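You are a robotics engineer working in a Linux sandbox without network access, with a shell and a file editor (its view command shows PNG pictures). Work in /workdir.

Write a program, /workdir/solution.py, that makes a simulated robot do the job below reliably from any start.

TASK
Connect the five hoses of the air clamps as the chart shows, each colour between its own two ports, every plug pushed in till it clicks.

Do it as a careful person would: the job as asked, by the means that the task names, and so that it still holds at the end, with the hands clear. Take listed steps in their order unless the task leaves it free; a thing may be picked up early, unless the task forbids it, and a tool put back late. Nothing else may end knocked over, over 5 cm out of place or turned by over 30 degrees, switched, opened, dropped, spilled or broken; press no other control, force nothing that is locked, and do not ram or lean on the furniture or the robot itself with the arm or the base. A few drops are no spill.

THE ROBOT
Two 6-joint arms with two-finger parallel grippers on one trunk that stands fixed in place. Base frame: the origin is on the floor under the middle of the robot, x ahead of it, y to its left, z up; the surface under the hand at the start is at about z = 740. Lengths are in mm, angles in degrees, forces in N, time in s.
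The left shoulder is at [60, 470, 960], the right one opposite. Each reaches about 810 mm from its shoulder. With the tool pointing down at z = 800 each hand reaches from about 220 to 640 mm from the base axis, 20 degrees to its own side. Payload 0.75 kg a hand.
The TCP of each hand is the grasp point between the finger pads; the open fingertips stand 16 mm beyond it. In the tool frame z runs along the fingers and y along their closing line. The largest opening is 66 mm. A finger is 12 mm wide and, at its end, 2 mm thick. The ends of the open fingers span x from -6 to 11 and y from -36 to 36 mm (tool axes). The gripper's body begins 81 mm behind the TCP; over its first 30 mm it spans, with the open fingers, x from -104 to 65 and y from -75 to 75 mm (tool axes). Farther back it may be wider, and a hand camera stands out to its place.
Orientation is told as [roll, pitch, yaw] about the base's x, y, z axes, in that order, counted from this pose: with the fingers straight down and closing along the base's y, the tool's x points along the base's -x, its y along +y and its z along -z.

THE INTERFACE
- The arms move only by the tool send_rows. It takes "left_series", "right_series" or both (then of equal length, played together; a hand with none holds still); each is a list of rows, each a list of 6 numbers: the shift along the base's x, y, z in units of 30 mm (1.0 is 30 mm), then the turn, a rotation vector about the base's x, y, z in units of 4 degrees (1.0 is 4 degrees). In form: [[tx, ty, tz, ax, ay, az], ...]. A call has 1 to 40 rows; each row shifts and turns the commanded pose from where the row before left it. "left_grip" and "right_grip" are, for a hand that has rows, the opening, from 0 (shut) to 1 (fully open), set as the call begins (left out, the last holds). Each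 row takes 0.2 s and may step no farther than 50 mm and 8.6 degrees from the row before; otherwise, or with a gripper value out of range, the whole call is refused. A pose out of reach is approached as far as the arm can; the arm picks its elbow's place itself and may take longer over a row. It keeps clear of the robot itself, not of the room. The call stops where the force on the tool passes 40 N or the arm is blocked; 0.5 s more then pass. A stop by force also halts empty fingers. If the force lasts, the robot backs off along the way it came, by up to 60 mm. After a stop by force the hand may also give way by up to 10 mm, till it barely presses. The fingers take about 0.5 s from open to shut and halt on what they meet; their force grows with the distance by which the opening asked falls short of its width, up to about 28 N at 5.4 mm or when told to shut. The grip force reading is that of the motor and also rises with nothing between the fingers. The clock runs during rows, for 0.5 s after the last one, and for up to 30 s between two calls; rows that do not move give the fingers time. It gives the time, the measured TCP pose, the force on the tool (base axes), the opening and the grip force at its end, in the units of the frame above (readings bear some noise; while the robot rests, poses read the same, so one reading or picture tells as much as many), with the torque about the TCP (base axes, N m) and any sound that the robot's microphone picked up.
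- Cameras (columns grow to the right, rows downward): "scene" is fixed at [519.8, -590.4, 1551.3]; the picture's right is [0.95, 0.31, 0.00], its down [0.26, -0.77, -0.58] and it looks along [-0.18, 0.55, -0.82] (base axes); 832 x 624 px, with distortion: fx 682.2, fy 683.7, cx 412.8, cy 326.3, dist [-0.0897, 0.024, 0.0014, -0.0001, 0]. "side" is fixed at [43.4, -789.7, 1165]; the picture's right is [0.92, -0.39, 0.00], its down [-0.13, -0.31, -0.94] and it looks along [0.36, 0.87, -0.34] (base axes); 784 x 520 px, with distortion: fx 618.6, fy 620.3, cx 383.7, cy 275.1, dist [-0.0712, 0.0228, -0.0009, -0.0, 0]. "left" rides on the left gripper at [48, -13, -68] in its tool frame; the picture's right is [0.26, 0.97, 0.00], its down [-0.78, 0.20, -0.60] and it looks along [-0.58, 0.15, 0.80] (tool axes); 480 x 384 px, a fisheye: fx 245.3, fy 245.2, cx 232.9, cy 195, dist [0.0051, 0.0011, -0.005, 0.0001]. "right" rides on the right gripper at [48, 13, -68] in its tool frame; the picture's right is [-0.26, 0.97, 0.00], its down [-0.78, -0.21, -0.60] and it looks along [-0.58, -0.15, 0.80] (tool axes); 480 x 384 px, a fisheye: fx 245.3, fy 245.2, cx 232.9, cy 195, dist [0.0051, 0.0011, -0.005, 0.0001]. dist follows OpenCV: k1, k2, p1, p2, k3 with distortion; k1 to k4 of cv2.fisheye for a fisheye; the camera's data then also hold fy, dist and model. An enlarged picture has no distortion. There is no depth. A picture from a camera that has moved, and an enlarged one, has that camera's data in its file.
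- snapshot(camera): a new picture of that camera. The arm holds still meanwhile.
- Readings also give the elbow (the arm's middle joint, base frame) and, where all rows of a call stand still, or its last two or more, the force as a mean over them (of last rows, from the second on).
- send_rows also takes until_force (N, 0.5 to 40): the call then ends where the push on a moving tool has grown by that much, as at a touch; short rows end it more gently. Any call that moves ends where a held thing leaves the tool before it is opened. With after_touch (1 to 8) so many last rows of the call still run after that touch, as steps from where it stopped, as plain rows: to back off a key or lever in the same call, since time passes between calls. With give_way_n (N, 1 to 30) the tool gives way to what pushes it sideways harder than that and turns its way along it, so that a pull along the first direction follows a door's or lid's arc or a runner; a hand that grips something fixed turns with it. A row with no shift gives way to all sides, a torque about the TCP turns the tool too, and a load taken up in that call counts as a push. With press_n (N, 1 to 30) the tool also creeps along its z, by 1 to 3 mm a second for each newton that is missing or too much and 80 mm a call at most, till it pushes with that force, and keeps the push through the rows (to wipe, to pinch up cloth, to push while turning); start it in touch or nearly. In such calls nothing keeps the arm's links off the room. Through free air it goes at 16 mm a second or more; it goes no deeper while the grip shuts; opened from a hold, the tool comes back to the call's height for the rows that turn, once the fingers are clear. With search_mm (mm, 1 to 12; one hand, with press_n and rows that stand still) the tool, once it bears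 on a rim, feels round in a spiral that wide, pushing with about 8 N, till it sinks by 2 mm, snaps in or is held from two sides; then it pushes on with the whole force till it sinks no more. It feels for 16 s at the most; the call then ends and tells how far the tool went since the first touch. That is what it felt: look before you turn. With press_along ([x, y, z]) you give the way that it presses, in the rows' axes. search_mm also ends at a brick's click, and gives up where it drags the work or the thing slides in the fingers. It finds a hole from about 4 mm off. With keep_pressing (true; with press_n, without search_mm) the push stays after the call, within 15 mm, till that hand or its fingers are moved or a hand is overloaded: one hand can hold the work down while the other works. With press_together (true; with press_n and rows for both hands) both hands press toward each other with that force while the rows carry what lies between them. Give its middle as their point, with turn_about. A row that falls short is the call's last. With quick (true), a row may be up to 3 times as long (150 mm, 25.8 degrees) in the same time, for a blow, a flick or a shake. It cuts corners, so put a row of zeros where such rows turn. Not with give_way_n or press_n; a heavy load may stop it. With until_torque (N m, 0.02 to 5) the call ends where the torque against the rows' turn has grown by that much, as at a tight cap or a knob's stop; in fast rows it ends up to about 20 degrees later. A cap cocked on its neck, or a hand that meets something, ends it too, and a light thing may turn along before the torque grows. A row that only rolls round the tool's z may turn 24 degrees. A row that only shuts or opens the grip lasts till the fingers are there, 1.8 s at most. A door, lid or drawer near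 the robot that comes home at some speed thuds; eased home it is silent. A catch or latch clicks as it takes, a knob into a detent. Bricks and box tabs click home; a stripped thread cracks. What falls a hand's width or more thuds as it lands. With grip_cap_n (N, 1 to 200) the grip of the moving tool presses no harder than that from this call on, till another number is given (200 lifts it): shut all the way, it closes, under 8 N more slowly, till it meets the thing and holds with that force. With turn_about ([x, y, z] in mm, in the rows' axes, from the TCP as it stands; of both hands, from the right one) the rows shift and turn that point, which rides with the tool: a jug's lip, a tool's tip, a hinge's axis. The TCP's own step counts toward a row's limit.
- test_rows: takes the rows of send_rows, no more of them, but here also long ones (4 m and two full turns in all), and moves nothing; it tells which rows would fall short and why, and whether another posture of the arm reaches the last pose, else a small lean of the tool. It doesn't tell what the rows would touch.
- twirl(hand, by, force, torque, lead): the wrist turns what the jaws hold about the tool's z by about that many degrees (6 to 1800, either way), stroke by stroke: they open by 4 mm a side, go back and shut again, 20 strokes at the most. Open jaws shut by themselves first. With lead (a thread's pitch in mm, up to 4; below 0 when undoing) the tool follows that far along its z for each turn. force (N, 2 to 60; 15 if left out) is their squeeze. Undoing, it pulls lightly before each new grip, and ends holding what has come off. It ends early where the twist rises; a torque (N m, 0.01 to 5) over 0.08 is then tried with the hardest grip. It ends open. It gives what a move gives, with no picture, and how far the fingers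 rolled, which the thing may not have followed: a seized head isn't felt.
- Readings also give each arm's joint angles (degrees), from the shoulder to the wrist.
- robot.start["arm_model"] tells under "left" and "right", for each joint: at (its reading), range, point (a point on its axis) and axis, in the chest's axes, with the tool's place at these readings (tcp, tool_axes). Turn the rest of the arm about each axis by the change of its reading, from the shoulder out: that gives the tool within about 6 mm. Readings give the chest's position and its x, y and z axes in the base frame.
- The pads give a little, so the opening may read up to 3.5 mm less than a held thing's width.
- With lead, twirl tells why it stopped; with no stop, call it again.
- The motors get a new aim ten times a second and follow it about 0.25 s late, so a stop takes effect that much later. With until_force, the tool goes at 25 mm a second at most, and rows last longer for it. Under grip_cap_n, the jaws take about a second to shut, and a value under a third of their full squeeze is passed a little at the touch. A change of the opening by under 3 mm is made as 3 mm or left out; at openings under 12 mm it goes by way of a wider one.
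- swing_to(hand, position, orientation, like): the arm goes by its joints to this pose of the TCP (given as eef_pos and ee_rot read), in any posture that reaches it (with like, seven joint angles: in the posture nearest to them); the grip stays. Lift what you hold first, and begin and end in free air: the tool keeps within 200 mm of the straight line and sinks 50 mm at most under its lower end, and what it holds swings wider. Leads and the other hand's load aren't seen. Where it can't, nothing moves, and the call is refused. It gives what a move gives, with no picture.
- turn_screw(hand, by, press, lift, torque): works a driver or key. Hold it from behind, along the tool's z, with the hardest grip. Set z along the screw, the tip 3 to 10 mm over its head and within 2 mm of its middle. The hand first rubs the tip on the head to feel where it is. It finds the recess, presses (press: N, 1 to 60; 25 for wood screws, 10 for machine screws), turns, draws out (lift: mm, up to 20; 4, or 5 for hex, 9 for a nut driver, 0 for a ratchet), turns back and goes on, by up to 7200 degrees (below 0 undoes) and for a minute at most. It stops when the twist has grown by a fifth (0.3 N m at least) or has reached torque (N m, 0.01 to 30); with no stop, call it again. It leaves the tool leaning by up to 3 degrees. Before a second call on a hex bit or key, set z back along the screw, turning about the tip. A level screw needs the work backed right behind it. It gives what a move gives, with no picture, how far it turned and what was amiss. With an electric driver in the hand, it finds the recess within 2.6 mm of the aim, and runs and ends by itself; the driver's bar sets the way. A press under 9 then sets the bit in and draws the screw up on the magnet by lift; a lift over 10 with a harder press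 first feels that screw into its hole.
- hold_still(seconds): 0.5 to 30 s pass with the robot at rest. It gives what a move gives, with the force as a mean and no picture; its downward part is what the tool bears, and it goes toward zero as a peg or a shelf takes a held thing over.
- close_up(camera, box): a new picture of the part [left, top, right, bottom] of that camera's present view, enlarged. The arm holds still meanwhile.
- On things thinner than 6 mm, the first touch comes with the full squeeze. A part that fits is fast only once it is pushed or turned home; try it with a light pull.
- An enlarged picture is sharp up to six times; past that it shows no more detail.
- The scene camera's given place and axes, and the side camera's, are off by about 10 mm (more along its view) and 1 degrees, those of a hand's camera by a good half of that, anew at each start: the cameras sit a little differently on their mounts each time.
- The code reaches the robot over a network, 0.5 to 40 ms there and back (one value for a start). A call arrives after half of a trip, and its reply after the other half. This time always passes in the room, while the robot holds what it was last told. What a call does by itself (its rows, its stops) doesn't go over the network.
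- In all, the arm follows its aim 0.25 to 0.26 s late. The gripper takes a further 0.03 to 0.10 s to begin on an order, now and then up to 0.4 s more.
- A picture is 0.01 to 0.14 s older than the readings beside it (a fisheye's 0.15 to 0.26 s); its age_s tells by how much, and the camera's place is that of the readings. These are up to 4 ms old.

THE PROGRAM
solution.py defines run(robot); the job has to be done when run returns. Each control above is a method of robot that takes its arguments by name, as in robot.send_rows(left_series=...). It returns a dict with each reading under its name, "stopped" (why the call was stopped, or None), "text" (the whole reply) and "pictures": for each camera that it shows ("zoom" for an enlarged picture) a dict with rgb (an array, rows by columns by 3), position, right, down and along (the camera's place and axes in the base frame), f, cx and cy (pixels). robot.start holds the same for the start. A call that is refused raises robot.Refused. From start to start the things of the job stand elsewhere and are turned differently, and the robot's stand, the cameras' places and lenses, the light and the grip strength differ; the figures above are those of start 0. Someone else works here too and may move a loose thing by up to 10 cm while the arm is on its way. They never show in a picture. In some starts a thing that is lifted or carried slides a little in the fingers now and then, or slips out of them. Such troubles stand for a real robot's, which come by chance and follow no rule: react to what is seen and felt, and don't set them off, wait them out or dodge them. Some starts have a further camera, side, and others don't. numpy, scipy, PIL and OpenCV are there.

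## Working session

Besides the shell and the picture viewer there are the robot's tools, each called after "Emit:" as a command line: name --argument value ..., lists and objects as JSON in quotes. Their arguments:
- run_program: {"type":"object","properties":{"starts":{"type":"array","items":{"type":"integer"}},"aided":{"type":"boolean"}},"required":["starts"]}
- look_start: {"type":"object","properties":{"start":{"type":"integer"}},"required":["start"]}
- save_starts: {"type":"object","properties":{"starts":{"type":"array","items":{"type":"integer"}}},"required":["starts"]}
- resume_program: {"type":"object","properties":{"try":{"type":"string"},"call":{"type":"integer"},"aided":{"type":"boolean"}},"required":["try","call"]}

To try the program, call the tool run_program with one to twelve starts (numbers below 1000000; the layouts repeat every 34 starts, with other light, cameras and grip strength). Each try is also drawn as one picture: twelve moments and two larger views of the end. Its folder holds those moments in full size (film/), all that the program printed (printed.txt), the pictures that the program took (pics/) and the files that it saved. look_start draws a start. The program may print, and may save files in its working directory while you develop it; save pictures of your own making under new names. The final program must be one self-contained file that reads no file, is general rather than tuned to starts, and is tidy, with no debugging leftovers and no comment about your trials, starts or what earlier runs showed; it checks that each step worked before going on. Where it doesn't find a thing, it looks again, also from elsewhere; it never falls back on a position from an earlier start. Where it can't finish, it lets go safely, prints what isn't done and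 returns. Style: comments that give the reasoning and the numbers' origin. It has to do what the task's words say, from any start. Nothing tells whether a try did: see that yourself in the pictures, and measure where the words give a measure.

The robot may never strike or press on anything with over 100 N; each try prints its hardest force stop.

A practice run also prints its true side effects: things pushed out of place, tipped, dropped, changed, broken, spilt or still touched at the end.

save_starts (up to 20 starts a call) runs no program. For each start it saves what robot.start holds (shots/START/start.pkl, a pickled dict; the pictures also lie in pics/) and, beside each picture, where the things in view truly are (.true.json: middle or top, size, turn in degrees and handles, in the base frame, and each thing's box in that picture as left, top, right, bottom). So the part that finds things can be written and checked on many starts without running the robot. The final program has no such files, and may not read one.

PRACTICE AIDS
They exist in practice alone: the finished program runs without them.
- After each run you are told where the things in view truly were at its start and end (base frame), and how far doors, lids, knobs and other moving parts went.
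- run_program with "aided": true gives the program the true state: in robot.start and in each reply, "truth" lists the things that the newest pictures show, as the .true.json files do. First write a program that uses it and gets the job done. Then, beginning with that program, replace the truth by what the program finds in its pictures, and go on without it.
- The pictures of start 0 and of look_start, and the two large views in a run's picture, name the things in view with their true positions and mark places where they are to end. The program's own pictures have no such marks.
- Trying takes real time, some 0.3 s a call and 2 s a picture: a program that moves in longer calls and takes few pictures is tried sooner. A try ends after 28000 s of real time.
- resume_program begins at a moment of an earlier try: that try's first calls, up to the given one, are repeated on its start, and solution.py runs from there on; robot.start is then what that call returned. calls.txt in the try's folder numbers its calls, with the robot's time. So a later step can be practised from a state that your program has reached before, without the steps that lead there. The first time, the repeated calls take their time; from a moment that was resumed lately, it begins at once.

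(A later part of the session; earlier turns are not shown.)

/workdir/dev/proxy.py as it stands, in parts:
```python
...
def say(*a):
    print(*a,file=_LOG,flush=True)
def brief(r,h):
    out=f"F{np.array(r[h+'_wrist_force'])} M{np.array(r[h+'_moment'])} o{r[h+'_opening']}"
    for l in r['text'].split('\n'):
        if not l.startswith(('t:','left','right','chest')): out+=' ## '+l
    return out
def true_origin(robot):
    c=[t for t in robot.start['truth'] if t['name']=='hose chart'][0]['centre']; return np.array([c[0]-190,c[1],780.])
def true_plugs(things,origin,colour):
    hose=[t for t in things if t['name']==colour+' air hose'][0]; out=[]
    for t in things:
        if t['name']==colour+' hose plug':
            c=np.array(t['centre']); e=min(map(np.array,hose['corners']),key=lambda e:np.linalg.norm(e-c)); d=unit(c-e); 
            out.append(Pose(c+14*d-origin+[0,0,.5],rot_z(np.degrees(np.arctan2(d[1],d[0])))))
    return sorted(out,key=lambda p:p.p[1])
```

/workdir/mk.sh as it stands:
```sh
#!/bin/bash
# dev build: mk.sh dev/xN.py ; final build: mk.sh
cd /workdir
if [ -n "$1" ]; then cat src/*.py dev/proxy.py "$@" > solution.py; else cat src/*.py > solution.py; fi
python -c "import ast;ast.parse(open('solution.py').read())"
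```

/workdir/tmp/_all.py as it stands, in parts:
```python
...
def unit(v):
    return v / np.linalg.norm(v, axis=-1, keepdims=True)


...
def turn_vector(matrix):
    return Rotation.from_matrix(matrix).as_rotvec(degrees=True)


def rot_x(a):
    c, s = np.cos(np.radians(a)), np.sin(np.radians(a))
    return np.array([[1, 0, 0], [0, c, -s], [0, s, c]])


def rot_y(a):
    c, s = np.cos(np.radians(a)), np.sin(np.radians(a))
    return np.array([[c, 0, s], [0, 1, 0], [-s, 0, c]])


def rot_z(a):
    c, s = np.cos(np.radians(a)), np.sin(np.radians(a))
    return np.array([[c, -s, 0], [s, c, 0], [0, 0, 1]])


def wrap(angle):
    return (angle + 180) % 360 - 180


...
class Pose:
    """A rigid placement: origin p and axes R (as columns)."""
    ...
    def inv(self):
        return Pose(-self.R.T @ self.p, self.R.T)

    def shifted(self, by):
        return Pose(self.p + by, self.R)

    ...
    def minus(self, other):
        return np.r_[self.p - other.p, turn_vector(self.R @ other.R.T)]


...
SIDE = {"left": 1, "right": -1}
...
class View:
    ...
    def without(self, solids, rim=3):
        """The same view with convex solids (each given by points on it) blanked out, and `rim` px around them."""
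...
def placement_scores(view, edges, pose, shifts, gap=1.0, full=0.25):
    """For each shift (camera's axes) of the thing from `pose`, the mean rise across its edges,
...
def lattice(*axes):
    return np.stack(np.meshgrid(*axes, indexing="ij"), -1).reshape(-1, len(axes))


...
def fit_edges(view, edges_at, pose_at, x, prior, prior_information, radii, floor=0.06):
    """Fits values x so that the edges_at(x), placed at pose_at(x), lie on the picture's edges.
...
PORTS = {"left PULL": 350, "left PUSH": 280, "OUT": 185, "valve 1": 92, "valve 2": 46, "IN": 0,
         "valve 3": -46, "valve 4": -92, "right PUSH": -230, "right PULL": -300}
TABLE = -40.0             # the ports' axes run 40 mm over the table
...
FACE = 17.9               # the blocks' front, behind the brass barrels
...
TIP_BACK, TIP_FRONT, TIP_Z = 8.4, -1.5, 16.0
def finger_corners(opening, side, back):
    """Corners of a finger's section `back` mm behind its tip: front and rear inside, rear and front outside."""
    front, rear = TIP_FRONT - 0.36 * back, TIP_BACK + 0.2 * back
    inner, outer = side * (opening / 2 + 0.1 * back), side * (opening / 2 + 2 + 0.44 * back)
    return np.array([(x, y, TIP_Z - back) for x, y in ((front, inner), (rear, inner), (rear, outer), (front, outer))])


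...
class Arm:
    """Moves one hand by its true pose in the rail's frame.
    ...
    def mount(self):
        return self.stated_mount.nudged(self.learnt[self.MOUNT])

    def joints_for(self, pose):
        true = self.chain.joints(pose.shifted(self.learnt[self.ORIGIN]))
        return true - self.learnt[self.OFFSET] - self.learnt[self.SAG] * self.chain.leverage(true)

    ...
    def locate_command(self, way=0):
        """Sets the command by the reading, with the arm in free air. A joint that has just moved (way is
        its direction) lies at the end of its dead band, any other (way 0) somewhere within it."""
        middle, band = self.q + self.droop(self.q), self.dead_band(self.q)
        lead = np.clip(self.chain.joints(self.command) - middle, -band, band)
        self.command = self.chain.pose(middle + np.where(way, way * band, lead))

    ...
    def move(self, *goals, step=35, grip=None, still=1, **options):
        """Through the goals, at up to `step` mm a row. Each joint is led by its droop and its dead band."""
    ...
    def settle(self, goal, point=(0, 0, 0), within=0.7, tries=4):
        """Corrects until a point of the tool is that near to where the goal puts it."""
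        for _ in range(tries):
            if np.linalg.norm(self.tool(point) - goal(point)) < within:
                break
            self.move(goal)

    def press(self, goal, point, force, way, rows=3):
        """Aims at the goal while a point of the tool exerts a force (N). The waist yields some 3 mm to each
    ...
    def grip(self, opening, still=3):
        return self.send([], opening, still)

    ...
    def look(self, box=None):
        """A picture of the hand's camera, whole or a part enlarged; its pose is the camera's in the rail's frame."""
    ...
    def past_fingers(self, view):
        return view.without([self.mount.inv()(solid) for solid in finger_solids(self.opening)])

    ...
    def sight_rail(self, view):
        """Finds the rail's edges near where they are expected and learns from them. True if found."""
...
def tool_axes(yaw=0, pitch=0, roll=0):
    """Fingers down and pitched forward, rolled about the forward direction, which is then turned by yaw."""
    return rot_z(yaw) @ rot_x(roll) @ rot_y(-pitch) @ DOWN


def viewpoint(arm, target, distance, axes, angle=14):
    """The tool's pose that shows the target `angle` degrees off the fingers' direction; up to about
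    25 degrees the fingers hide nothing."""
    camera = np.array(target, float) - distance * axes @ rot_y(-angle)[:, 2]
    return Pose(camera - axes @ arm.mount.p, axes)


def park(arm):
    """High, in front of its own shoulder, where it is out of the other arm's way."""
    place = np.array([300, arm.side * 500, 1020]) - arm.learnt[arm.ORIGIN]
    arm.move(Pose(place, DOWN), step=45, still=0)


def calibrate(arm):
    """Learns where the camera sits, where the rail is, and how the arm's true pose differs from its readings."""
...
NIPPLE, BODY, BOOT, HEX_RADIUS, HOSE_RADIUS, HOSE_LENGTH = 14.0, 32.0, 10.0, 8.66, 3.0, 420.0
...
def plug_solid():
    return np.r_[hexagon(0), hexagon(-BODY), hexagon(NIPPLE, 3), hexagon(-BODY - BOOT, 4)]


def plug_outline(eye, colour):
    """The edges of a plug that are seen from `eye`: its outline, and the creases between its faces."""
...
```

```bash
cd /workdir && cat runs/011_start0/dev.txt | cut -c1-170 | head -70; echo ======; cat runs/013_start0/dev.txt | cut -c1-170 | head -60
```

```text
closed tip [-175.09 -298.53  -32.5 ] [ -0.25  -0.   -87.31] lag [-0.17  0.59  0.28 -0.18  0.2  -0.15] F[0.5 2.4 2.5] M[-0.03 -0.04 -0.14] o15.7
   truth [array([-195.,  193.,  -33.]), array([-177., -269.,   38.])]
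   truth [array([-233.,   62.,  -32.]), array([ -53., -300.,   -1.])]
sight True
at (0, 0) tip [  -3.06 -299.6     0.04] [ 0.27 -0.32 -0.15] lag [ 0.22  0.63  0.42 -0.17 -0.17  0.33] F[0.1 0.  3.8] M[-0.06  0.06 -0.07] o15.7
  push tip [  -4.61 -299.69   -3.26] [0.17 0.06 0.01] lag [-0.01  0.66 -0.43  0.15  0.2  -0.1 ] F[-5.5 -1.4  1.6] M[ 0.06 -0.09 -0.04] o15.7
  push tip [  -2.4  -298.07   -3.79] [0.09 0.15 0.39] lag [-0.25  0.67 -0.54  0.19  0.2  -0.  ] F[-7.4 -2.1  1.5] M[ 0.09 -0.12 -0.07] o15.7
  push tip [   1.74 -297.39   -4.08] [0.21 0.24 0.45] lag [-0.23  0.55 -0.31 -0.26  0.11  0.45] F[-8.7 -1.4  2.1] M[ 0.05 -0.09 -0.06] o15.7
  back tip [ -17.34 -301.91   -9.87] [-0.38  0.76  0.09] lag [ 0.43 -0.76  0.56 -0.24 -0.12  0.91] F[ 7.2  2.9 -4.8] M[-0.12  0.1   0.01] o15.7
at (1.5, 0) tip [  -3.06 -297.8    -0.01] [-0.08 -0.12  0.33] lag [-0.27 -0.63  0.42 -0.17 -0.17  0.33] F[ 6.1  2.9 -4.5] M[-0.1   0.17 -0.01] o15.7
  push tip [  -2.57 -298.99    0.09] [ 0.01 -0.11 -0.03] lag [-0.33 -0.22 -0.31  0.24  0.07 -0.53] F[-2.7  0.1 -3.3] M[ 0.1  -0.12 -0.05] o15.7
  push tip [   1.81 -298.5     3.2 ] [ 0.14 -0.42  0.12] lag [-0.32  0.2  -0.32  0.13  0.03 -0.27] F[-5.5 -1.  -1. ] M[ 0.08 -0.15 -0.06] o15.7
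  push tip [   1.95 -298.47    3.35] [ 0.16 -0.12  0.15] lag [-0.44  0.58 -0.84 -0.14 -0.11 -0.15] F[-12.8  -2.8   2.7] M[ 0.09 -0.1  -0.06] o15.7
  back tip [ -12.45 -303.04    0.79] [-0.14 -0.3  -0.33] lag [ 0.46 -0.65  0.48 -0.05 -0.05  0.33] F[ 8.8  2.1 -4.3] M[-0.12  0.09  0.01] o15.7
at (2.5, 0) tip [  -2.3  -296.33   -0.08] [ 0.3  -0.11 -0.03] lag [-0.27  0.43  0.42  0.17  0.1  -0.33] F[1.  1.8 1.5] M[ 0.07 -0.09 -0.05] o15.7
  push tip [  -3.11 -297.83   -2.05] [0.12 0.38 0.02] lag [-0.29  0.61 -0.26  0.13  0.06 -0.28] F[-7.7 -2.5  2.8] M[ 0.04 -0.1  -0.06] o15.7
  push tip [   0.84 -297.56   -2.5 ] [ 0.23  0.38 -0.03] lag [-0.27  0.51 -0.17  0.02  0.13 -0.26] F[-8.7 -2.5  1.7] M[ 0.05 -0.12 -0.04] o15.7
  push tip [   2.58 -297.6    -2.51] [ 0.15  0.58 -0.04] lag [-0.37  0.68 -0.37  0.   -0.07 -0.34] F[-9.6 -2.1  3.6] M[ 0.08 -0.09 -0.04] o15.7
  back tip [ -14.93 -303.17   -7.88] [-0.34  0.98 -0.27] lag [ 0.58 -0.65  0.61 -0.32 -0.14  0.82] F[ 8.4  2.3 -4.9] M[-0.1  0.1  0. ] o15.7
at (3.5, 0) tip [  -3.71 -294.92   -0.67] [0.22 0.4  0.07] lag [ 0.21 -0.63 -0.42  0.17 -0.12 -0.33] F[-0.7  0.  -6.4] M[-0.02  0.02 -0.14] o15.7
  push tip [   0.42 -292.76    2.55] [ 0.24 -0.11  0.68] lag [-0.01 -0.19 -0.54  0.5   0.07 -0.25] F[-2.  -0.4 -3.2] M[ 0.1  -0.11 -0.03] o15.7
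  push tip [   2.3  -291.57    4.45] [ 0.27 -0.1   0.7 ] lag [-0.26  0.23 -0.76  0.5  -0.17 -0.45] F[-6.  -2.3 -0.5] M[ 0.06 -0.01 -0.03] o15.7
  push tip [   7.38 -288.52    8.55] [ 0.58 -0.71  1.02] lag [-0.5   0.66 -0.67  0.49  0.02 -0.4 ] F[-6.8 -1.8  1.4] M[ 0.05  0.   -0.15] o15.7
  back tip [ -10.67 -293.48    3.62] [ 0.   -0.29  0.75] lag [ 0.27 -0.58  0.27  0.41 -0.21  0.34] F[ 8.3  4.  -5.1] M[-0.12  0.11  0.01] o15.7
at (-2.5, 0) tip [  -3.32 -302.74   -0.22] [-0.06  0.48 -0.23] lag [-0.27  0.63 -0.42  0.17  0.17 -0.33] F[-7.3 -1.6  1.5] M[ 0.06 -0.11  0.01] o15.7
  push tip [  -0.2  -302.88    0.25] [ 0.05  0.38 -0.49] lag [-0.31  0.77 -0.57  0.36  0.25 -0.83] F[-7.6 -2.5  3.1] M[ 0.1  -0.1  -0.03] o15.7
  push tip [   2.8  -301.73    0.07] [ 0.08  0.58 -0.36] lag [-0.42  0.75 -0.46 -0.    0.02 -0.49] F[-8.9 -1.5  1.7] M[ 0.1  -0.09 -0.02] o15.7
  push tip [   4.59 -300.45   -1.28] [-0.01  0.68 -0.18] lag [-0.68  0.69 -0.67  0.31  0.12 -0.86] F[-10.1  -1.4   1.9] M[ 0.08 -0.09 -0.05] o15.7
  back tip [ -12.98 -306.78   -5.59] [-0.49  1.1  -0.81] lag [ 0.26 -0.49  0.36  0.1  -0.23 -0.17] F[ 8.7  1.6 -5.2] M[-0.12  0.11 -0.01] o15.7
at (0, 2.5) tip [  -2.83 -300.82    2.48] [-0.16 -0.12  0.21] lag [ 0.27  0.63 -0.42 -0.17  0.17 -0.33] F[-5.7 -2.3  2.8] M[ 0.12 -0.07 -0.04] o15.7
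  push tip [  -0.6  -299.59    1.6 ] [-0.15 -0.13  0.32] lag [ 0.04  0.61 -0.62  0.13  0.34 -0.76] F[-7.4 -3.   1.3] M[ 0.12 -0.11 -0.1 ] o15.7
  push tip [   2.4  -297.89    0.52] [-0.22  0.07  0.61] lag [-0.17  0.43 -0.46 -0.02  0.18 -0.54] F[-9.3 -2.9  1.8] M[ 0.04 -0.12 -0.08] o15.7
  push tip [   3.13 -298.46   -0.74] [-0.31  0.36  0.59] lag [-0.24  0.54 -0.88  0.03  0.15 -0.68] F[-10.1  -3.9   1.9] M[ 0.06 -0.05 -0.07] o15.7
  back tip [ -13.06 -300.38   -3.02] [-0.78  0.58  0.68] lag [ 0.31 -0.6   0.56 -0.5  -0.36  0.66] F[ 8.2  2.3 -5.2] M[-0.06  0.02  0.03] o15.7
at (0, -2.5) tip [  -2.99 -299.67   -2.29] [ 0.09 -0.05  0.28] lag [ 0.27 -0.55 -0.42 -0.17  0.17  0.33] F[-0.9 -1.4 -4.4] M[0.03 0.02 0.01] o15.7
  push tip [   0.97 -298.33    0.83] [ 0.3  -0.42 -0.03] lag [ 0.04 -0.13 -0.46  0.18  0.11 -0.54] F[-3.  -0.8 -3.5] M[ 0.08 -0.06 -0.03] o15.7
  push tip [   1.81 -297.79    1.71] [ 0.23 -0.22  0.06] lag [-0.17  0.26 -0.82  0.11 -0.17 -0.55] F[-7.5 -3.1 -1. ] M[ 0.1  -0.07 -0.06] o15.7
  push tip [   1.85 -297.64    1.91] [0.08 0.29 0.04] lag [-0.37  0.59 -1.11 -0.18 -0.77 -0.46] F[-15.9  -5.3   2.3] M[ 0.09 -0.05 -0.04] o15.7
  back tip [ -10.76 -298.08    2.86] [-0.03 -0.59  0.12] lag [ 0.12 -0.34  0.33  0.16 -0.41 -0.07] F[ 7.8  2.6 -4.6] M[-0.11  0.11  0.04] o15.7
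at (0, 3.5) tip [  -3.28 -299.92    4.17] [-0.13  0.08  0.34] lag [ 0.27  0.63 -0.42  0.17  0.17 -0.33] F[-6.2 -2.9  1.1] M[ 0.08 -0.09 -0.04] o15.7
  push tip [  -0.34 -298.58    4.24] [-0.12 -0.02  0.45] lag [ 0.05  0.68 -0.52  0.46  0.27 -0.72] F[-7.1 -3.   2.6] M[ 0.11 -0.14 -0.03] o15.7
  push tip [   2.05 -297.25    3.76] [-0.1   0.18  0.57] lag [-0.13  0.67 -0.52  0.22  0.12 -0.57] F[-10.1  -3.9   1.2] M[ 0.09 -0.13 -0.03] o15.7
  push tip [   1.92 -296.53    1.83] [-0.27  0.77  0.74] lag [-0.38  0.68 -0.79 -0.05 -0.25 -0.37] F[-12.3  -3.8   3.3] M[ 0.09 -0.11 -0.07] o15.7
  back tip [ -12.18 -298.72   -0.6 ] [-0.19  0.68  0.41] lag [ 0.44 -0.6   0.74 -0.99 -0.16  1.01] F[ 7.7  2.5 -5. ] M[-0.08  0.15  0.01] o15.7
at (0, -3.5) tip [  -1.8  -300.55   -2.91] [ 0.27 -0.02 -0.45] lag [ 0.27  0.62 -0.22 -0.17 -0.17  0.33] F[-5.6 -3.4  3.1] M[-0.02  0.12 -0.21] o15.7
  push tip [   1.82 -298.45   -2.63] [ 0.38 -0.24 -0.01] lag [ 0.08  0.64 -0.27 -0.1   0.14  0.46] F[-7.1 -3.   2.2] M[ 0.08 -0.13 -0.05] o15.7
  push tip [   2.7  -298.09   -2.57] [0.22 0.16 0.06] lag [-0.11  0.86 -0.46 -0.33 -0.35  0.6 ] F[-12.7  -3.8   6.8] M[ 0.14 -0.22 -0.09] o15.7
  push tip [   3.02 -297.86   -5.99] [0.04 0.56 0.1 ] lag [-0.33  0.64 -0.82  0.03 -0.28  0.08] F[-15.   -4.    4.4] M[ 0.08 -0.18 -0.12] o15.7
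  back tip [ -11.28 -299.55   -9.12] [-0.27  0.18  0.11] lag [ 0.23 -0.74  0.55  0.5   0.04  0.33] F[ 8.   1.7 -4.8] M[-0.08  0.11  0.  ] o15.7
   truth [array([-243.,   47.,  -32.]), array([ -32., -300.,    1.])]
  push tip [  -2.2  -301.23    0.37] [ 0.22  0.18 -0.34] lag [-0.22 -0.14 -0.29  0.08 -0.09 -0.45] F[-3.7  0.7 -4. ] M[ 0.07 -0.13 -0.08] o15.7
  push tip [   2.3  -300.34    3.63] [ 0.43 -0.22 -0.36] lag [-0.31  0.34 -0.42  0.19 -0.01 -0.68] F[-8.3 -0.7  0.8] M[ 0.1  -0.02 -0.02] o15.7
  push tip [   2.42 -300.36    3.46] [ 0.35  0.08 -0.37] lag [-0.51  0.72 -1.03  0.24 -0.15 -0.93] F[-13.8  -4.    3.5] M[ 0.09 -0.19 -0.05] o15.7
  push tip [   2.59 -300.06    0.52] [ 0.09  0.68 -0.15] lag [-0.73  0.63 -1.38  0.23 -0.37 -0.9 ] F[-18.4  -4.1   3.5] M[ 0.06 -0.18 -0.03] o15.7
  push tip [   3.38 -300.17   -2.35] [-0.09  1.17 -0.09] lag [-0.87  0.51 -1.72  0.28 -0.47 -1.02] F[-19.3  -3.    2.6] M[ 0.07 -0.09 -0.05] o15.4
  push tip [   4.28 -300.19   -4.85] [-0.16  1.76  0.01] lag [-0.94  0.43 -1.98 -0.12 -0.68 -0.65] F[-20.8  -4.4   1.1] M[ 0.04 -0.08 -0.03] o15.0
  push tip [   5.27 -300.25   -6.38] [-0.34  2.17 -0.03] lag [-1.1   0.49 -2.31  0.03 -0.9  -0.97] F[-25.5  -5.2   3. ] M[ 0.05 -0.15 -0.03] o14.0
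  push tip [   6.21 -300.33   -8.32] [-0.5   2.77 -0.05] lag [-1.22  0.47 -2.5  -0.14 -1.33 -0.93] F[-29.3  -6.1   5.8] M[ 0.09 -0.22 -0.06] o14.0
  push tip [   8.22 -300.37  -11.47] [-0.58  3.27 -0.05] lag [-1.26  0.18 -2.58 -0.28 -1.46 -0.87] F[-32.   -7.5   5.7] M[ 0.07 -0.26 -0.03] o14.0
  push tip [   9.38 -300.68  -13.15] [-0.74  3.77 -0.07] lag [-1.36  0.19 -2.82 -0.29 -1.79 -0.95] F[-33.8  -7.9   5. ] M[ 0.02 -0.19 -0.06] o14.0
  push tip [  11.62 -300.48  -15.64] [-0.83  4.16  0.02] lag [-1.41 -0.01 -2.92 -0.36 -1.88 -0.87] F[-34.9  -8.4   2.9] M[ 0.07 -0.21 -0.04] o14.0
   truth [array([-253.,   46.,  -32.]), array([ -21., -300.,  -11.])]
  pull tip [  11.72 -300.48  -15.83] [-0.83  4.16  0.02] lag [-1.21 -0.55 -1.94 -0.77 -2.25 -0.25] F[-21.3  -2.9   0.9] M[-0.1   0.24 -0.07] o14.0
  pull tip [  11.99 -300.61  -15.98] [-0.84  3.86 -0.  ] lag [-1.04 -1.04 -1.18 -0.73 -2.21 -0.11] F[-10.1   2.   -0.4] M[-0.33  0.44 -0.06] o14.0
  pull tip [  12.08 -300.38  -15.74] [-0.68  3.25  0.01] lag [-0.9  -1.38 -0.77 -0.54 -1.64 -0.16] F[-2.9  2.8 -4.6] M[-0.23  0.42 -0.04] o14.0
  pull tip [  12.36 -300.41  -13.14] [-0.51  2.55  0.03] lag [-0.71 -1.37 -0.4  -0.4  -1.26 -0.08] F[ 1.2  2.9 -7.8] M[-0.21  0.39 -0.02] o14.0
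  pull tip [  17.99 -298.75   -1.97] [0.13 0.34 0.19] lag [-0.48 -0.52  0.05  0.22 -0.22 -0.34] F[ 5.5  4.3 -4.4] M[-0.13  0.32  0.03] o14.0
  pull tip [  17.42 -299.6     1.62] [ 0.3  -0.36  0.12] lag [-0.24 -0.26  0.19  0.43  0.12 -0.36] F[ 7.7  4.2 -3.3] M[-0.08  0.19  0.  ] o14.0
  pull tip [  15.42 -300.68    1.15] [ 0.28 -0.45 -0.1 ] lag [-0.05 -0.53  0.5   0.55  0.15 -0.48] F[ 8.   3.2 -4.1] M[-0.07  0.18  0.02] o14.0
  pull tip [  11.71 -302.6     2.35] [ 0.36 -0.46 -0.18] lag [ 0.26 -0.32  0.39  0.11  0.16  0.13] F[ 8.6  1.3 -2.9] M[-0.07  0.19  0.05] o14.0
======
yellow 2.4856549826458374 0.7235315623810379
closed tip [ -97.61 -112.46  -31.93] [ -0.19   0.21 -99.02] F[ 3.5  2.2 -0.5] M[ 0.08 -0.14 -0.09] o15.7
   truth [array([-19., 142., -33.]), array([ -94., -315.,   37.])]
   truth [array([-27., 118., -31.]), array([ -51., -228.,    0.])]
sight True
near tip [-12.42  -1.92  -0.1 ] [-0.15  0.23 -0.06] F[-4.8 -2.1  3. ] M[-0.07  0.05 -0.02] o15.7
near tip [-7.66  0.68 -0.17] [-0.05 -0.04 -0.32] F[-6.7 -3.4  0.5] M[ 0.07 -0.08 -0.05] o15.7
near tip [-4.32  0.71 -0.67] [-0.03  0.04 -0.1 ] F[-7.4 -2.8  1. ] M[ 0.08 -0.11 -0.09] o15.7
  push 0 tip [1.51 0.84 0.7 ] [ 0.01 -0.07 -0.07] F[-7.1 -4.1  2.8] M[ 0.09 -0.13 -0.04] o15.7
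  push 0 tip [ 3.49  0.5  -1.12] [ 0.02  0.22 -0.05] F[-9.5 -3.6  1.5] M[ 0.1  -0.09 -0.03] o15.7
  push 0 tip [ 4.91  0.37 -1.34] [-0.15  0.42  0.01] F[-11.7  -4.    3.6] M[ 0.08 -0.17 -0.02] o15.7
  push 4 tip [ 6.87  0.44 -1.17] [-0.13  0.38  0.51] F[-13.2  -3.7   3.5] M[-0.21  0.18 -0.13] o15.7
  push 4 tip [ 8.77  0.32 -1.21] [-0.03  0.48  0.36] F[-15.2  -4.9   3.1] M[ 0.1  -0.09 -0.05] o15.7
  push 4 tip [ 8.97  0.22 -1.2 ] [-0.02  0.48  0.36] F[-15.3  -5.2   3.1] M[ 0.08 -0.06 -0.04] o15.7
  push 8 tip [ 9.68  0.43 -1.26] [-0.21  0.37  0.69] F[-19.6  -6.2   3.4] M[-0.04  0.1   0.03] o15.7
  push 12 tip [10.47  0.47 -1.14] [-0.3   0.28  0.66] F[-20.3  -3.5   3.6] M[-0.23  0.39 -0.16] o15.7
  push 16 tip [11.66  0.28 -1.43] [-0.12  0.16  0.72] F[-28.3  -5.6   3.9] M[-0.48  0.4  -0.18] o15.7
  push 20 tip [14.71  0.31 -0.73] [-0.02 -0.35  0.83] F[-26.2  -3.8  -0.7] M[-0.34  0.6  -0.18] o15.7 ## heard: snap
  push 20 tip [15.14  0.34 -0.7 ] [ 0.07 -0.36  0.86] F[-26.3  -4.   -0.7] M[-0.32  0.55 -0.1 ] o15.7
  push 24 tip [15.73  0.19 -0.71] [ 0.07 -0.36  0.77] F[-35.5  -7.    0.9] M[-0.04  0.27  0.09] o15.7
  push 28 tip [16.26  0.29 -0.46] [ 0.16 -0.45  0.6 ] F[-32.9  -2.1   0.5] M[-0.48  0.62 -0.25] o15.7
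  push 32 tip [18.66  0.71  0.49] [ 0.35 -0.98  1.04] F[-34.8  -1.7  -2.3] M[-0.65  0.69 -0.21] o15.7
   truth [array([-27., 118., -31.]), array([ -13., -230.,    0.])]
relax tip [18.3  0.1  0.7] [ 0.09 -0.43  0.39] F[-1.9 -1.  -6.4] M[0.17 0.   0.17] o15.7
pull 3 tip [18.31  0.04  0.67] [ 0.27 -0.32  0.16] F[ 2.5  0.  -6.2] M[ 0.16 -0.25  0.04] o15.7
pull 6 tip [18.28  0.01  0.74] [ 0.18 -0.32  0.13] F[ 8.5  0.3 -7. ] M[ 0.23 -0.17  0.11] o15.7
relax tip [18.33  0.08  0.71] [ 0.2  -0.03  0.26] F[-3.1 -0.8 -2.7] M[-0.1  -0.02 -0.08] o15.7
open tip [18.04 -0.78  0.72] [-0.08  0.08  0.36] F[-4.9 -2.5 -0.6] M[ 0.1  -0.07  0.  ] o27.6
   truth [array([-27., 118., -31.]), array([ -13., -230.,    0.])]
   truth [array([-27., 118., -31.]), array([ -13., -230.,    0.])]
white 2.6730209768897617 0.7845612274726015
closed tip [ -85.01 -212.96  -33.78] [-15.71  16.23 -91.56] F[ 0.7 -0.1  5.1] M[0.21 0.01 0.12] o15.7
   truth [array([-100.,  277.,  -32.]), array([ -80., -182.,   38.])]
   truth [array([-108.,  310.,  -30.]), array([-50.,   1.,   4.])]
sight True
near tip [-12.45  -1.59  -1.37] [-0.23  0.18  0.17] F[-8.7 -8.9  2.7] M[ 0.1  -0.06  0.03] o15.7
near tip [-7.16  0.9  -0.06] [-0.12  0.08  0.25] F[-7.  -8.2  3.4] M[0.01 0.   0.15] o15.7
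near tip [-3.14  0.76  1.11] [ 0.06 -0.02 -0.16] F[-6.9 -8.5  2.9] M[0.02 0.06 0.  ] o15.7
  push 0 tip [ 0.43 -0.   -0.61] [ 0.16 -0.05 -0.23] F[-8.5 -8.4  2.3] M[ 0.04 -0.01 -0.02] o15.7
  push 0 tip [ 3.54  0.27 -0.5 ] [ 0.06 -0.24 -0.05] F[-8.4 -8.3  2.4] M[ 0.14 -0.01 -0.03] o15.7
  push 0 tip [ 4.72  0.52 -0.43] [-0.08 -0.01 -0.08] F[-11.9 -10.2   4.3] M[ 0.15 -0.11 -0.08] o15.7
  push 4 tip [ 6.14  0.5  -0.46] [-0.06 -0.04  0.22] F[-16.  -11.    4.3] M[-0.01  0.04 -0.02] o15.7
  push 8 tip [ 9.38  0.34 -0.29] [-0.2  -0.42  0.29] F[-17.9 -10.4   2.9] M[0.11 0.01 0.15] o15.7
  push 8 tip [10.19  0.68 -0.63] [-0.26 -0.19  0.09] F[-20.9 -12.9   5.3] M[ 0.05 -0.09 -0.07] o15.7
  push 12 tip [11.29  0.76 -0.4 ] [-0.25 -0.2   0.2 ] F[-16.9  -4.4   4.4] M[-0.43  0.48  0.08] o15.7
  push 16 tip [13.66  0.43 -0.23] [-0.03 -0.65  0.16] F[-21.3  -5.    1.7] M[-0.36  0.55  0.07] o15.7 ## heard: snap
  push 16 tip [14.11  0.42 -0.15] [ 0.05 -0.76  0.19] F[-20.9  -5.2   1.9] M[-0.34  0.52  0.05] o15.7
  push 20 tip [15.45  0.55 -0.3 ] [ 0.15 -0.78  0.22] F[-32.5 -12.2   1.9] M[-0.06  0.04  0.03] o15.7
  push 24 tip [15.7   0.55 -0.49] [ 0.18 -0.58  0.14] F[-0.7  1.   1.8] M[ 0.1  -0.22 -0.06] o15.7 ## stops so far: 1 ## stopped in row 3 (right hand): the arm was blocke
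   truth [array([-104.,  311.,  -31.]), array([-13.,   0.,   0.])]
relax tip [15.41  0.93 -1.81] [-0.91  1.49 -0.41] F[  4.9 -20.2   8.6] M[ 0.11 -0.47 -0.09] o15.7 ## stops so far: 1
pull 3 tip [15.06  0.94 -1.88] [-0.99  1.6  -0.43] F[0.  1.8 0.1] M[-0.11  0.01  0.02] o15.7 ## stops so far: 2 ## stopped in row 1 (right hand): the arm was blocked; the
pull 6 tip [15.08  0.98 -1.81] [-1.11  1.41 -0.27] F[3.4 1.2 1.9] M[-0.14  0.02  0.11] o15.7 ## stops so far: 2
relax tip [15.2   1.09 -1.9 ] [-1.17  1.62 -0.18] F[-14.2 -11.6   7.6] M[ 0.14 -0.13  0.07] o15.7 ## stops so far: 2
open tip [24.28 -5.36 -1.95] [-0.83  1.27 -1.08] F[-5.6 -6.   2.6] M[-0.08  0.1  -0.06] o28.0 ## stops so far: 2
   truth [array([-104.,  311.,  -31.]), array([-13.,   0.,   0.])]
   truth [array([-104.,  311.,  -31.]), array([-13.,  -1.,   0.])]
blue 1.9130606422557481 0.7543473118316429
closed tip [-135.14 -162.99  -31.4 ] [ -17.99   22.13 -101.56] F[ -7.3 -10.1   3.8] M[ 0.14 -0.09  0.12] o16.1 ## stops so far: 2
   truth [array([-48., 367., -32.]), array([-127.,  -79.,   36.])]
```

```bash
cd /workdir && cat > src/g_room.py <<'EOF'


# -------------------------------------------------------- keeping clear of things

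def around_port(y, front, back, half):
    return (front, y - half, -half), (back, y + half, half)


# Lowest and highest corner of each fixed thing, from pictures of the rail, rounded outward.
FIXTURES = np.array([around_port(y, 0, FACE, 10) for y in PORTS.values()] + [
    ((15, -450, TABLE), (90, 500, -25)),      # plywood
    ((FACE, -450, TABLE), (90, 500, 31)),     # clamps, regulator, valve block and end stops
    ((30, -90, TABLE), (66, 90, 48)),         # the valve's buttons, with 8 mm to spare
    ((15, 158, TABLE), (80, 212, 88)),        # the regulator's knob and gauge
    ((88, -260, TABLE), (400, 260, 55))], float)     # the chart's riser
CHART_FOOT, CHART_FRONT = np.array([85.0, 0, 55]), unit(np.array([-265.0, 0, 193]))


def hand_points(opening, camera):
    """Points all over the hand, in the tool's frame: fingers, their carriages, the slide, the box
    that juts out opposite the camera, and the camera."""
    return np.concatenate(
        [finger_corners(opening, side, back) for side in (1, -1) for back in (0, 7, 14, 22, 30, 38, 46, 54, 62)]
        + [lattice([-24, 0, 24], side * (opening / 2 + np.array([8, 25, 42])), [-46, -64]) for side in (1, -1)]
        + [lattice([-30, 0, 30], np.linspace(-75, 75, 7), [-81]), lattice([-104, -80, -55], [-28, 0, 28], [-83]),
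           lattice([-104], [-28, 28], [-125]), camera + lattice([-10, 12], [-11, 11], [-12, 6])])


def clearance(points, boxes=FIXTURES):
    """The least distance from the points to the boxes and the chart; below 0 is inside."""
    beyond = np.maximum(boxes[:, 0] - points[:, None], points[:, None] - boxes[:, 1])
    distance = np.linalg.norm(np.maximum(beyond, 0), axis=-1) + np.minimum(beyond.max(-1), 0)
    chart = np.maximum((points - CHART_FOOT) @ CHART_FRONT, CHART_FOOT[0] - points[:, 0])
    return min(distance.min(), chart.min())
EOF
cat > src/i_handle.py <<'EOF'


# ----------------------------------------------------------- handling a plug

FORWARD, UP = np.array([1.0, 0, 0]), np.array([0, 0, 1.0])
PINCH = np.array([3.5, 0, 10.5])     # the tool's point that comes on the plug's axis: mid-pad, 5.5 mm from the tip
STRADDLE = 24.0                      # opening over a plug: 3 mm to spare on each side of its corners


def heading(pose):
    return np.degrees(np.arctan2(pose.R[1, 0], pose.R[0, 0]))


def tool_on(thing, pitch, lean, opening):
    """The tool's pose that pinches a lying thing at the origin of its frame, as deep as the table allows."""
    axes = thing.R @ tool_axes(0, pitch, lean)
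    tool = Pose(thing.p - axes @ PINCH, axes)
    lowest = tool(np.r_[finger_corners(opening, 1, 0), finger_corners(opening, -1, 0)])[:, 2].min()
    return tool.shifted(axes[:, 2] * min(0, (lowest - TABLE - 0.5) / -axes[2, 2]))


def tool_for(held, tip, yaw=0, roll=0):
    """The tool's pose that puts the tip of the held plug there, level and headed `yaw`, the hand rolled about it."""
    axis = held.R[:, 0]
    across = unit(np.array([0, 1.0, 0]) - axis[1] * axis)
    axes = rot_z(yaw) @ rot_x(roll) @ np.array([axis, across, np.cross(axis, across)])
    return Pose(tip - axes @ held([NIPPLE, 0, 0]), axes)


def strain(arm, tool, opening, boxes, gap=3):
    """How awkward a pose is, from 0 up; infinite if it is out of reach or nearer than `gap` to a box."""
    ease = arm.ease(tool)
    if ease <= 0:
        return np.inf
    room = clearance(tool(hand_points(opening, arm.mount.p)), boxes)
    return np.inf if room < gap else 3 * max(0, 1 - ease) ** 2 + max(0, 1 - (room - gap) / 6) ** 2


def best_roll(arm, held, port, boxes):
    """The roll about the plug that reaches a port best, and its cost."""
    tip = np.array([NIPPLE, port, 0])
    return min((strain(arm, tool_for(held, tip, 0, roll), STRADDLE, boxes, 1) + (roll / 40) ** 2
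                + (arm.ease(tool_for(held, tip - [60, 0, -30], 0, roll)) < 0) * 100, roll)
               for roll in arm.side * np.array([10, 0, -10, -20, -30]))[::-1]


def carry_route(arm, held, start, yaw, tip, last_yaw, roll):
    """Tool poses that carry the held plug from the tool's pose `start`, where it heads `yaw`, to 30 mm over
    `tip`. The heading passes through the angles between, so that no loop is twisted into the hose.
    None if the wrist would have to unwind on the way."""
    first = start(held([NIPPLE, 0, 0]))
    first_roll = turn_vector(rot_z(-yaw) @ start.R @ tool_for(held, first).R.T)[0]
    first = np.array([min(first[0], -45), first[1], max(first[2], 12)])
    last = np.array([tip[0], tip[1], 30])
    count = int(abs(last_yaw - yaw) / 50) + 1
    route = [tool_for(held, first + s * (last - first), yaw + s * (last_yaw - yaw), first_roll + s * (roll - first_roll))
             for s in np.arange(count + 1) / count]
    joints = np.array([arm.joints_for(pose) for pose in [start] + route])
    if np.abs(np.diff(joints, axis=0)).max() < 100 and min(arm.ease(pose) for pose in route) > -0.5:
        return route
    return None


def fit_held(arm, view, colour, expected, spread):
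    """The plug's pose in the tool's frame, sought near the expected one; None if it is not there."""
    camera, pivot = arm.mount.inv(), Pose([expected.inv()(PINCH)[0], 0, 0])

    def pose(x):
        return expected @ pivot @ Pose(x[:3], rot_z(x[5]) @ rot_y(x[4]) @ rot_x(x[3])) @ pivot.inv()

    def edges(x):
        outline = plug_outline(pose(x).inv()(arm.mount.p), colour)
        points = pose(x)(outline.points)
        sight = points + np.linspace(0, 0.7, 30)[:, None, None] * (arm.mount.p - points)
        back = TIP_Z - sight[..., 2]
        in_finger = ((back > 0) & (sight[..., 0] > TIP_FRONT - 0.36 * back - 0.7) & (sight[..., 0] < TIP_BACK + 0.2 * back + 0.7)
                     & (np.abs(sight[..., 1]) > arm.opening / 2 + 0.1 * back - 0.5))
        return outline[~in_finger.any(0)]

    shifts = lattice(np.arange(-8, 8.1), [0], np.arange(-4, 4.1, 0.5))
    best = -1, None
    for roll in range(-30, 30, 6):
        for pitch in range(-spread, spread + 1, 4):
            x = np.array([0, 0, 0, roll, pitch, 0.0])
            scores = placement_scores(view, edges(x), camera @ pose(x), shifts @ (camera @ expected).R.T, 2)
            if scores.max() > best[0]:
                best = scores.max(), np.r_[shifts[scores.argmax()], x[3:]]
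    fit = fit_edges(view, edges, lambda x: camera @ pose(x), best[1], np.r_[0, 0, 0, best[1][3], 0, 0],
                    np.diag(np.array([5, 0.5, 3, 20, 8, 1.5])**-2.0), (5, 3, 2, 2))
    say("   held", "%.2f" % best[0], fit.x, "%.2f" % fit.met.mean(), arm.opening)
    x = fit.x * [1, 1, 1, 0, 1, 1]
    return pose(x) if fit.met.mean() > 0.45 else None


def push_home(arm, held, port, roll):
    """Pushes the plug from 3 mm before the mouth until it clicks. True at the click."""
    tip, depth, force = held([NIPPLE, 0, 0]), -3.0, 0
    clicked = False
    while force <= 28:
        reply = arm.press(tool_for(held, np.array([min(depth + 4, NIPPLE), port, 0]), 0, roll), tip, force * FORWARD, FORWARD)
        at = arm.tool(tip) - [0, port, 0]
        say("   push", force, at, brief(reply, arm.hand))
        clicked = "snap" in (reply.get("heard") or "")
        if clicked or reply["stopped"]:
            break
        if at[0] - depth < 1.5:
            if force >= 8 and at[0] < 5.5:
                break
            force += 4 if force < 16 else 2
        depth = at[0]
    arm.press(arm.tool, tip, 0 * FORWARD, 0 * FORWARD, 4)
    return clicked
EOF
cat > dev/x8.py <<'EOF'
CHART={"red":(350,92),"blue":(280,46),"white":(185,0),"yellow":(-46,-230),"green":(-92,-300)}
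HELD_BOX=(130,100,350,300)
def experiment(robot):
    arms={h:Arm(robot,h) for h in SIDE}
    O=true_origin(robot); data=[]; known={}
    def note():
        for c in CHART:
            T=robot.last.get('truth') or []
            if sum(t['name']==c+' hose plug' for t in T) and any(t['name']==c+' air hose' for t in T):
                for p in true_plugs(T,O,c): fresh.setdefault(c,{})[tuple((p.p/15).round())]=p
    def pic(a,tag,box=None,**kw):
        v=a.look(box); data.append(dict(tag=tag,hand=a.hand,pic=robot.last['pictures']['zoom' if box else a.hand],cam=(v.pose.p,v.pose.R),tool=(a.tool.p,a.tool.R),opening=a.opening,truth=robot.last.get('truth'),O=O,**kw)); return v
    park(arms['left']); calibrate(arms['right']); park(arms['right']); calibrate(arms['left'])
    def survey():
        nonlocal fresh; fresh={}
        for a in arms.values():
            for y,x,pitch in ((150,-200,-8),(270,-100,8)):
                p=viewpoint(a,(x,a.side*y,TABLE),360,tool_axes(0,pitch),9)
                a.move(p,step=45,grip=66.1); pic(a,'survey'); note()
        out={}
        for c in CHART:
            L=[]
            for p in fresh.get(c,{}).values():
                if all(np.linalg.norm(p.p-q.p)>20 for q in L): L.append(p)
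            out[c]=sorted(L,key=lambda p:-p.p[1])
            say('  ',c,[(p.p.round().tolist(),round(heading(p))) for p in out[c]])
        return out
    fresh={}; done={}
    def boxes(): return np.array(list(FIXTURES)+[around_port(y,-42,0,9) for y in done])
    def plan(plug,port,yaw):
        best=(np.inf,)
        for a in arms.values():
            for pitch in (10,20,30,40):
                for lean in (0,-15,15):
                    g=tool_on(plug@Pose([-18,0,0]),pitch,lean,STRADDLE)
                    cost=strain(a,g,STRADDLE,boxes())+((pitch-20)/15)**2+(lean/12)**2
                    if cost>=best[0] or a.ease(g.shifted([0,0,60]))<-.3: continue
                    held=g.inv()@plug; roll,c2=best_roll(a,held,port,boxes())
                    if cost+c2<best[0] and carry_route(a,held,g,yaw,np.array([-50,port,0]),0,roll): best=(cost+c2,a,g,held,roll,pitch,lean)
        return best
    try:
      for it in range(14):
        if len(done)==10: break
        P=survey(); opts=[]
        for c,ports in CHART.items():
            todo=[y for y in ports if y not in done]
            loose=[p for p in P[c] if not any(np.linalg.norm(p.p-[0,y,0])<12 for y in ports if y in done)]
            if len(loose)!=len(todo): continue
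            for p,y in zip(loose,todo):
                left=y==ports[0]; yaw=wrap(heading(p)-(90 if left else -90))+(90 if left else -90)
                b=plan(p,y,yaw); outer=abs(y)==max(map(abs,ports))
                score=b[0]-(20 if len(todo)==1 else np.mean([q.p[0] for q in loose])/25+(2 if outer else 0))
                opts.append((score,c,p,y,yaw,b))
        say('options',[(o[1],o[3],round(float(o[5][0]),1)) for o in opts])
        if not opts: break
        score,c,plug,port,yaw,b=min(opts,key=lambda o:o[0])
        if not np.isfinite(score): break
        _,a,g,held,roll,pitch,lean=b; say('DO',c,port,a.hand,'pitch',pitch,'lean',lean,'roll',roll,'t',robot.last.get('t'))
        for o in arms.values():
            if o is not a: park(o)
        a.move(g.shifted([0,0,70]),grip=STRADDLE); pic(a,'hover',HELD_BOX,colour=c,plug=(plug.p,plug.R)); pic(a,'hoverwide',colour=c,plug=(plug.p,plug.R))
        a.move(g.shifted([0,0,25])); a.move(g,step=8); a.settle(g); say('   at',a.tool.minus(g))
        a.grip(0,4); say('   opening',a.opening)
        if not 13<a.opening<17:
            a.grip(STRADDLE); a.locate_command(); a.move(g.shifted([0,0,90])); continue
        r=a.move(*carry_route(a,held,a.tool,yaw,np.array([-50,port,0]),0,roll),step=22); say('   carried',brief(r,a.hand))
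        ok=False
        for attempt in range(3):
            a.move(tool_for(held,np.array([-22,port,0]),0,roll),step=10)
            v=pic(a,'held',HELD_BOX,colour=c,held=(held.p,held.R))
            h2=fit_held(a,v,c,held,12)
            if h2 is not None: held=h2
            say('   sight',a.sight_rail(a.past_fingers(v).without([a.mount.inv()(held(plug_solid()))])),'tip',a.tool(held([NIPPLE,0,0])),[np.array(t['centre'])-O for t in robot.last.get('truth',[]) if t['name']==c+' hose plug'],a.tool(held([-14,0,0])))
            for x in (-13,-7,-3): a.move(tool_for(held,np.array([x,port,0]),0,roll),step=5)
            say('   near',a.tool(held([NIPPLE,0,0]))-[0,port,0])
            ok=push_home(a,held,port,roll)
            if ok or a.tool(held([NIPPLE,0,0]))[0]>6: break
            a.locate_command()
        a.grip(STRADDLE); a.locate_command(); a.move(a.tool.shifted(-60*a.tool.R[:,2]),step=15); pic(a,'after',HELD_BOX,colour=c,port=port,ok=ok)
        print(c,port,'click' if ok else 'NO',end='; ')
        done[port]=c
      survey()
    finally:
        pickle.dump(data,open('data.pkl','wb')); robot.log=[l for l in robot.log if l[0]=='send_rows']
EOF
./mk.sh dev/x8.py
```

```text
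(no output)
```

Emit:
run_program --starts '[0,9]' --aided true

```text
start 0: the program ran to its end; ended at 574 s after 408 calls; force stops 9, the hardest at 40 N; side effects: none; picture: runs/016_start0/film.png
truly, at the start (base frame, mm): green air hose middle [317.0, -69.0, 744.0]; green hose plug middle [308.0, 167.0, 747.0], turned -44.0 degrees; green hose plug middle [327.0, -305.0, 747.0], turned 23.0 degrees; red air hose middle [330.0, 148.0, 744.0]; red hose plug middle [327.0, 384.0, 747.0], turned -35.0 degrees; red hose plug middle [332.0, -88.0, 747.0], turned -88.0 degrees; yellow air hose middle [448.0, -116.0, 744.0]; yellow hose plug middle [485.0, 117.0, 747.0], turned 136.0 degrees; yellow hose plug middle [411.0, -349.0, 747.0], turned 114.0 degrees; blue air hose middle [421.0, 107.0, 746.0]; blue hose plug middle [456.0, 340.0, 747.0], turned 71.0 degrees; blue hose plug middle [375.0, -124.0, 747.0], turned -20.0 degrees; white air hose middle [421.0, 16.0, 745.0]; white hose plug middle [402.0, 251.0, 747.0], turned 4.0 degrees; white hose plug middle [421.0, -219.0, 747.0], turned 178.0 degrees; hose chart middle [693.0, -35.0, 963.0], turned -90.0 degrees
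truly, at the end (base frame, mm): green air hose middle [373.0, -231.0, 761.0]; green hose plug middle [490.0, -127.0, 780.0], turned -120.0 degrees; green hose plug middle [489.0, -335.0, 780.0], turned 92.0 degrees; red air hose middle [380.0, 185.0, 766.0]; red hose plug middle [490.0, 315.0, 780.0], turned 83.0 degrees; red hose plug middle [490.0, 57.0, 780.0], turned -54.0 degrees; yellow air hose middle [435.0, -103.0, 775.0]; yellow hose plug middle [485.0, -80.0, 780.0], turned -46.0 degrees; yellow hose plug middle [490.0, -264.0, 780.0], turned 87.0 degrees; blue air hose middle [379.0, 122.0, 759.0]; blue hose plug middle [490.0, 245.0, 779.0], turned 81.0 degrees; blue hose plug middle [490.0, 10.0, 780.0], turned -89.0 degrees; white air hose middle [378.0, 13.0, 754.0]; white hose plug middle [490.0, 150.0, 780.0], turned 27.0 degrees; white hose plug middle [447.0, -185.0, 748.0], turned -139.0 degrees; wooden riser middle [335.0, -640.0, 746.0], turned -90.0 degrees
yellow -230 click; yellow -46 NO; blue 280 click; blue 46 click; white 185 click; white 0 NO; red 350 click; red 92 click; green -300 click; green -92 click;

start 9: the program ran to its end; ended at 499 s after 350 calls; force stops 0; side effects: none; picture: runs/016_start9/film.png
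truly, at the start (base frame, mm): green air hose middle [299.0, -177.0, 744.0]; green hose plug middle [289.0, 59.0, 747.0], turned -49.0 degrees; green hose plug middle [308.0, -413.0, 747.0], turned 23.0 degrees; red air hose middle [336.0, -6.0, 744.0]; red hose plug middle [352.0, 230.0, 747.0], turned -40.0 degrees; red hose plug middle [320.0, -241.0, 747.0], turned -3.0 degrees; yellow air hose middle [463.0, -110.0, 746.0]; yellow hose plug middle [506.0, 122.0, 747.0], turned 170.0 degrees; yellow hose plug middle [431.0, -344.0, 747.0], turned -8.0 degrees; blue air hose middle [464.0, 123.0, 744.0]; blue hose plug middle [468.0, 358.0, 747.0], turned 7.0 degrees; blue hose plug middle [478.0, -112.0, 747.0], turned 44.0 degrees; white air hose middle [426.0, -10.0, 746.0]; white hose plug middle [494.0, 216.0, 748.0], turned -16.0 degrees; white hose plug middle [342.0, -230.0, 747.0], turned 159.0 degrees; hose chart middle [693.0, -35.0, 963.0], turned -90.0 degrees
truly, at the end (base frame, mm): green air hose middle [372.0, -231.0, 768.0]; green hose plug middle [490.0, -127.0, 780.0], turned -154.0 degrees; green hose plug middle [490.0, -335.0, 780.0], turned 91.0 degrees; red air hose middle [381.0, 185.0, 762.0]; red hose plug middle [490.0, 315.0, 780.0], turned 88.0 degrees; red hose plug middle [490.0, 57.0, 780.0], turned -35.0 degrees; yellow air hose middle [393.0, -131.0, 770.0]; yellow hose plug middle [490.0, -81.0, 780.0], turned 89.0 degrees; yellow hose plug middle [489.0, -264.0, 780.0], turned 89.0 degrees; blue air hose middle [423.0, 91.0, 751.0]; blue hose plug middle [490.0, 245.0, 780.0], turned 90.0 degrees; blue hose plug middle [503.0, -118.0, 747.0], turned 44.0 degrees; white air hose middle [400.0, 97.0, 756.0]; white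 hose plug middle [494.0, 287.0, 748.0], turned -45.0 degrees; white hose plug middle [489.0, -35.0, 780.0], turned -90.0 degrees; wooden riser middle [335.0, -640.0, 746.0], turned -90.0 degrees
yellow -230 click; yellow -46 click; blue 280 click; white 0 click; red 350 click; red 92 click; green -300 click; green -92 click;
```

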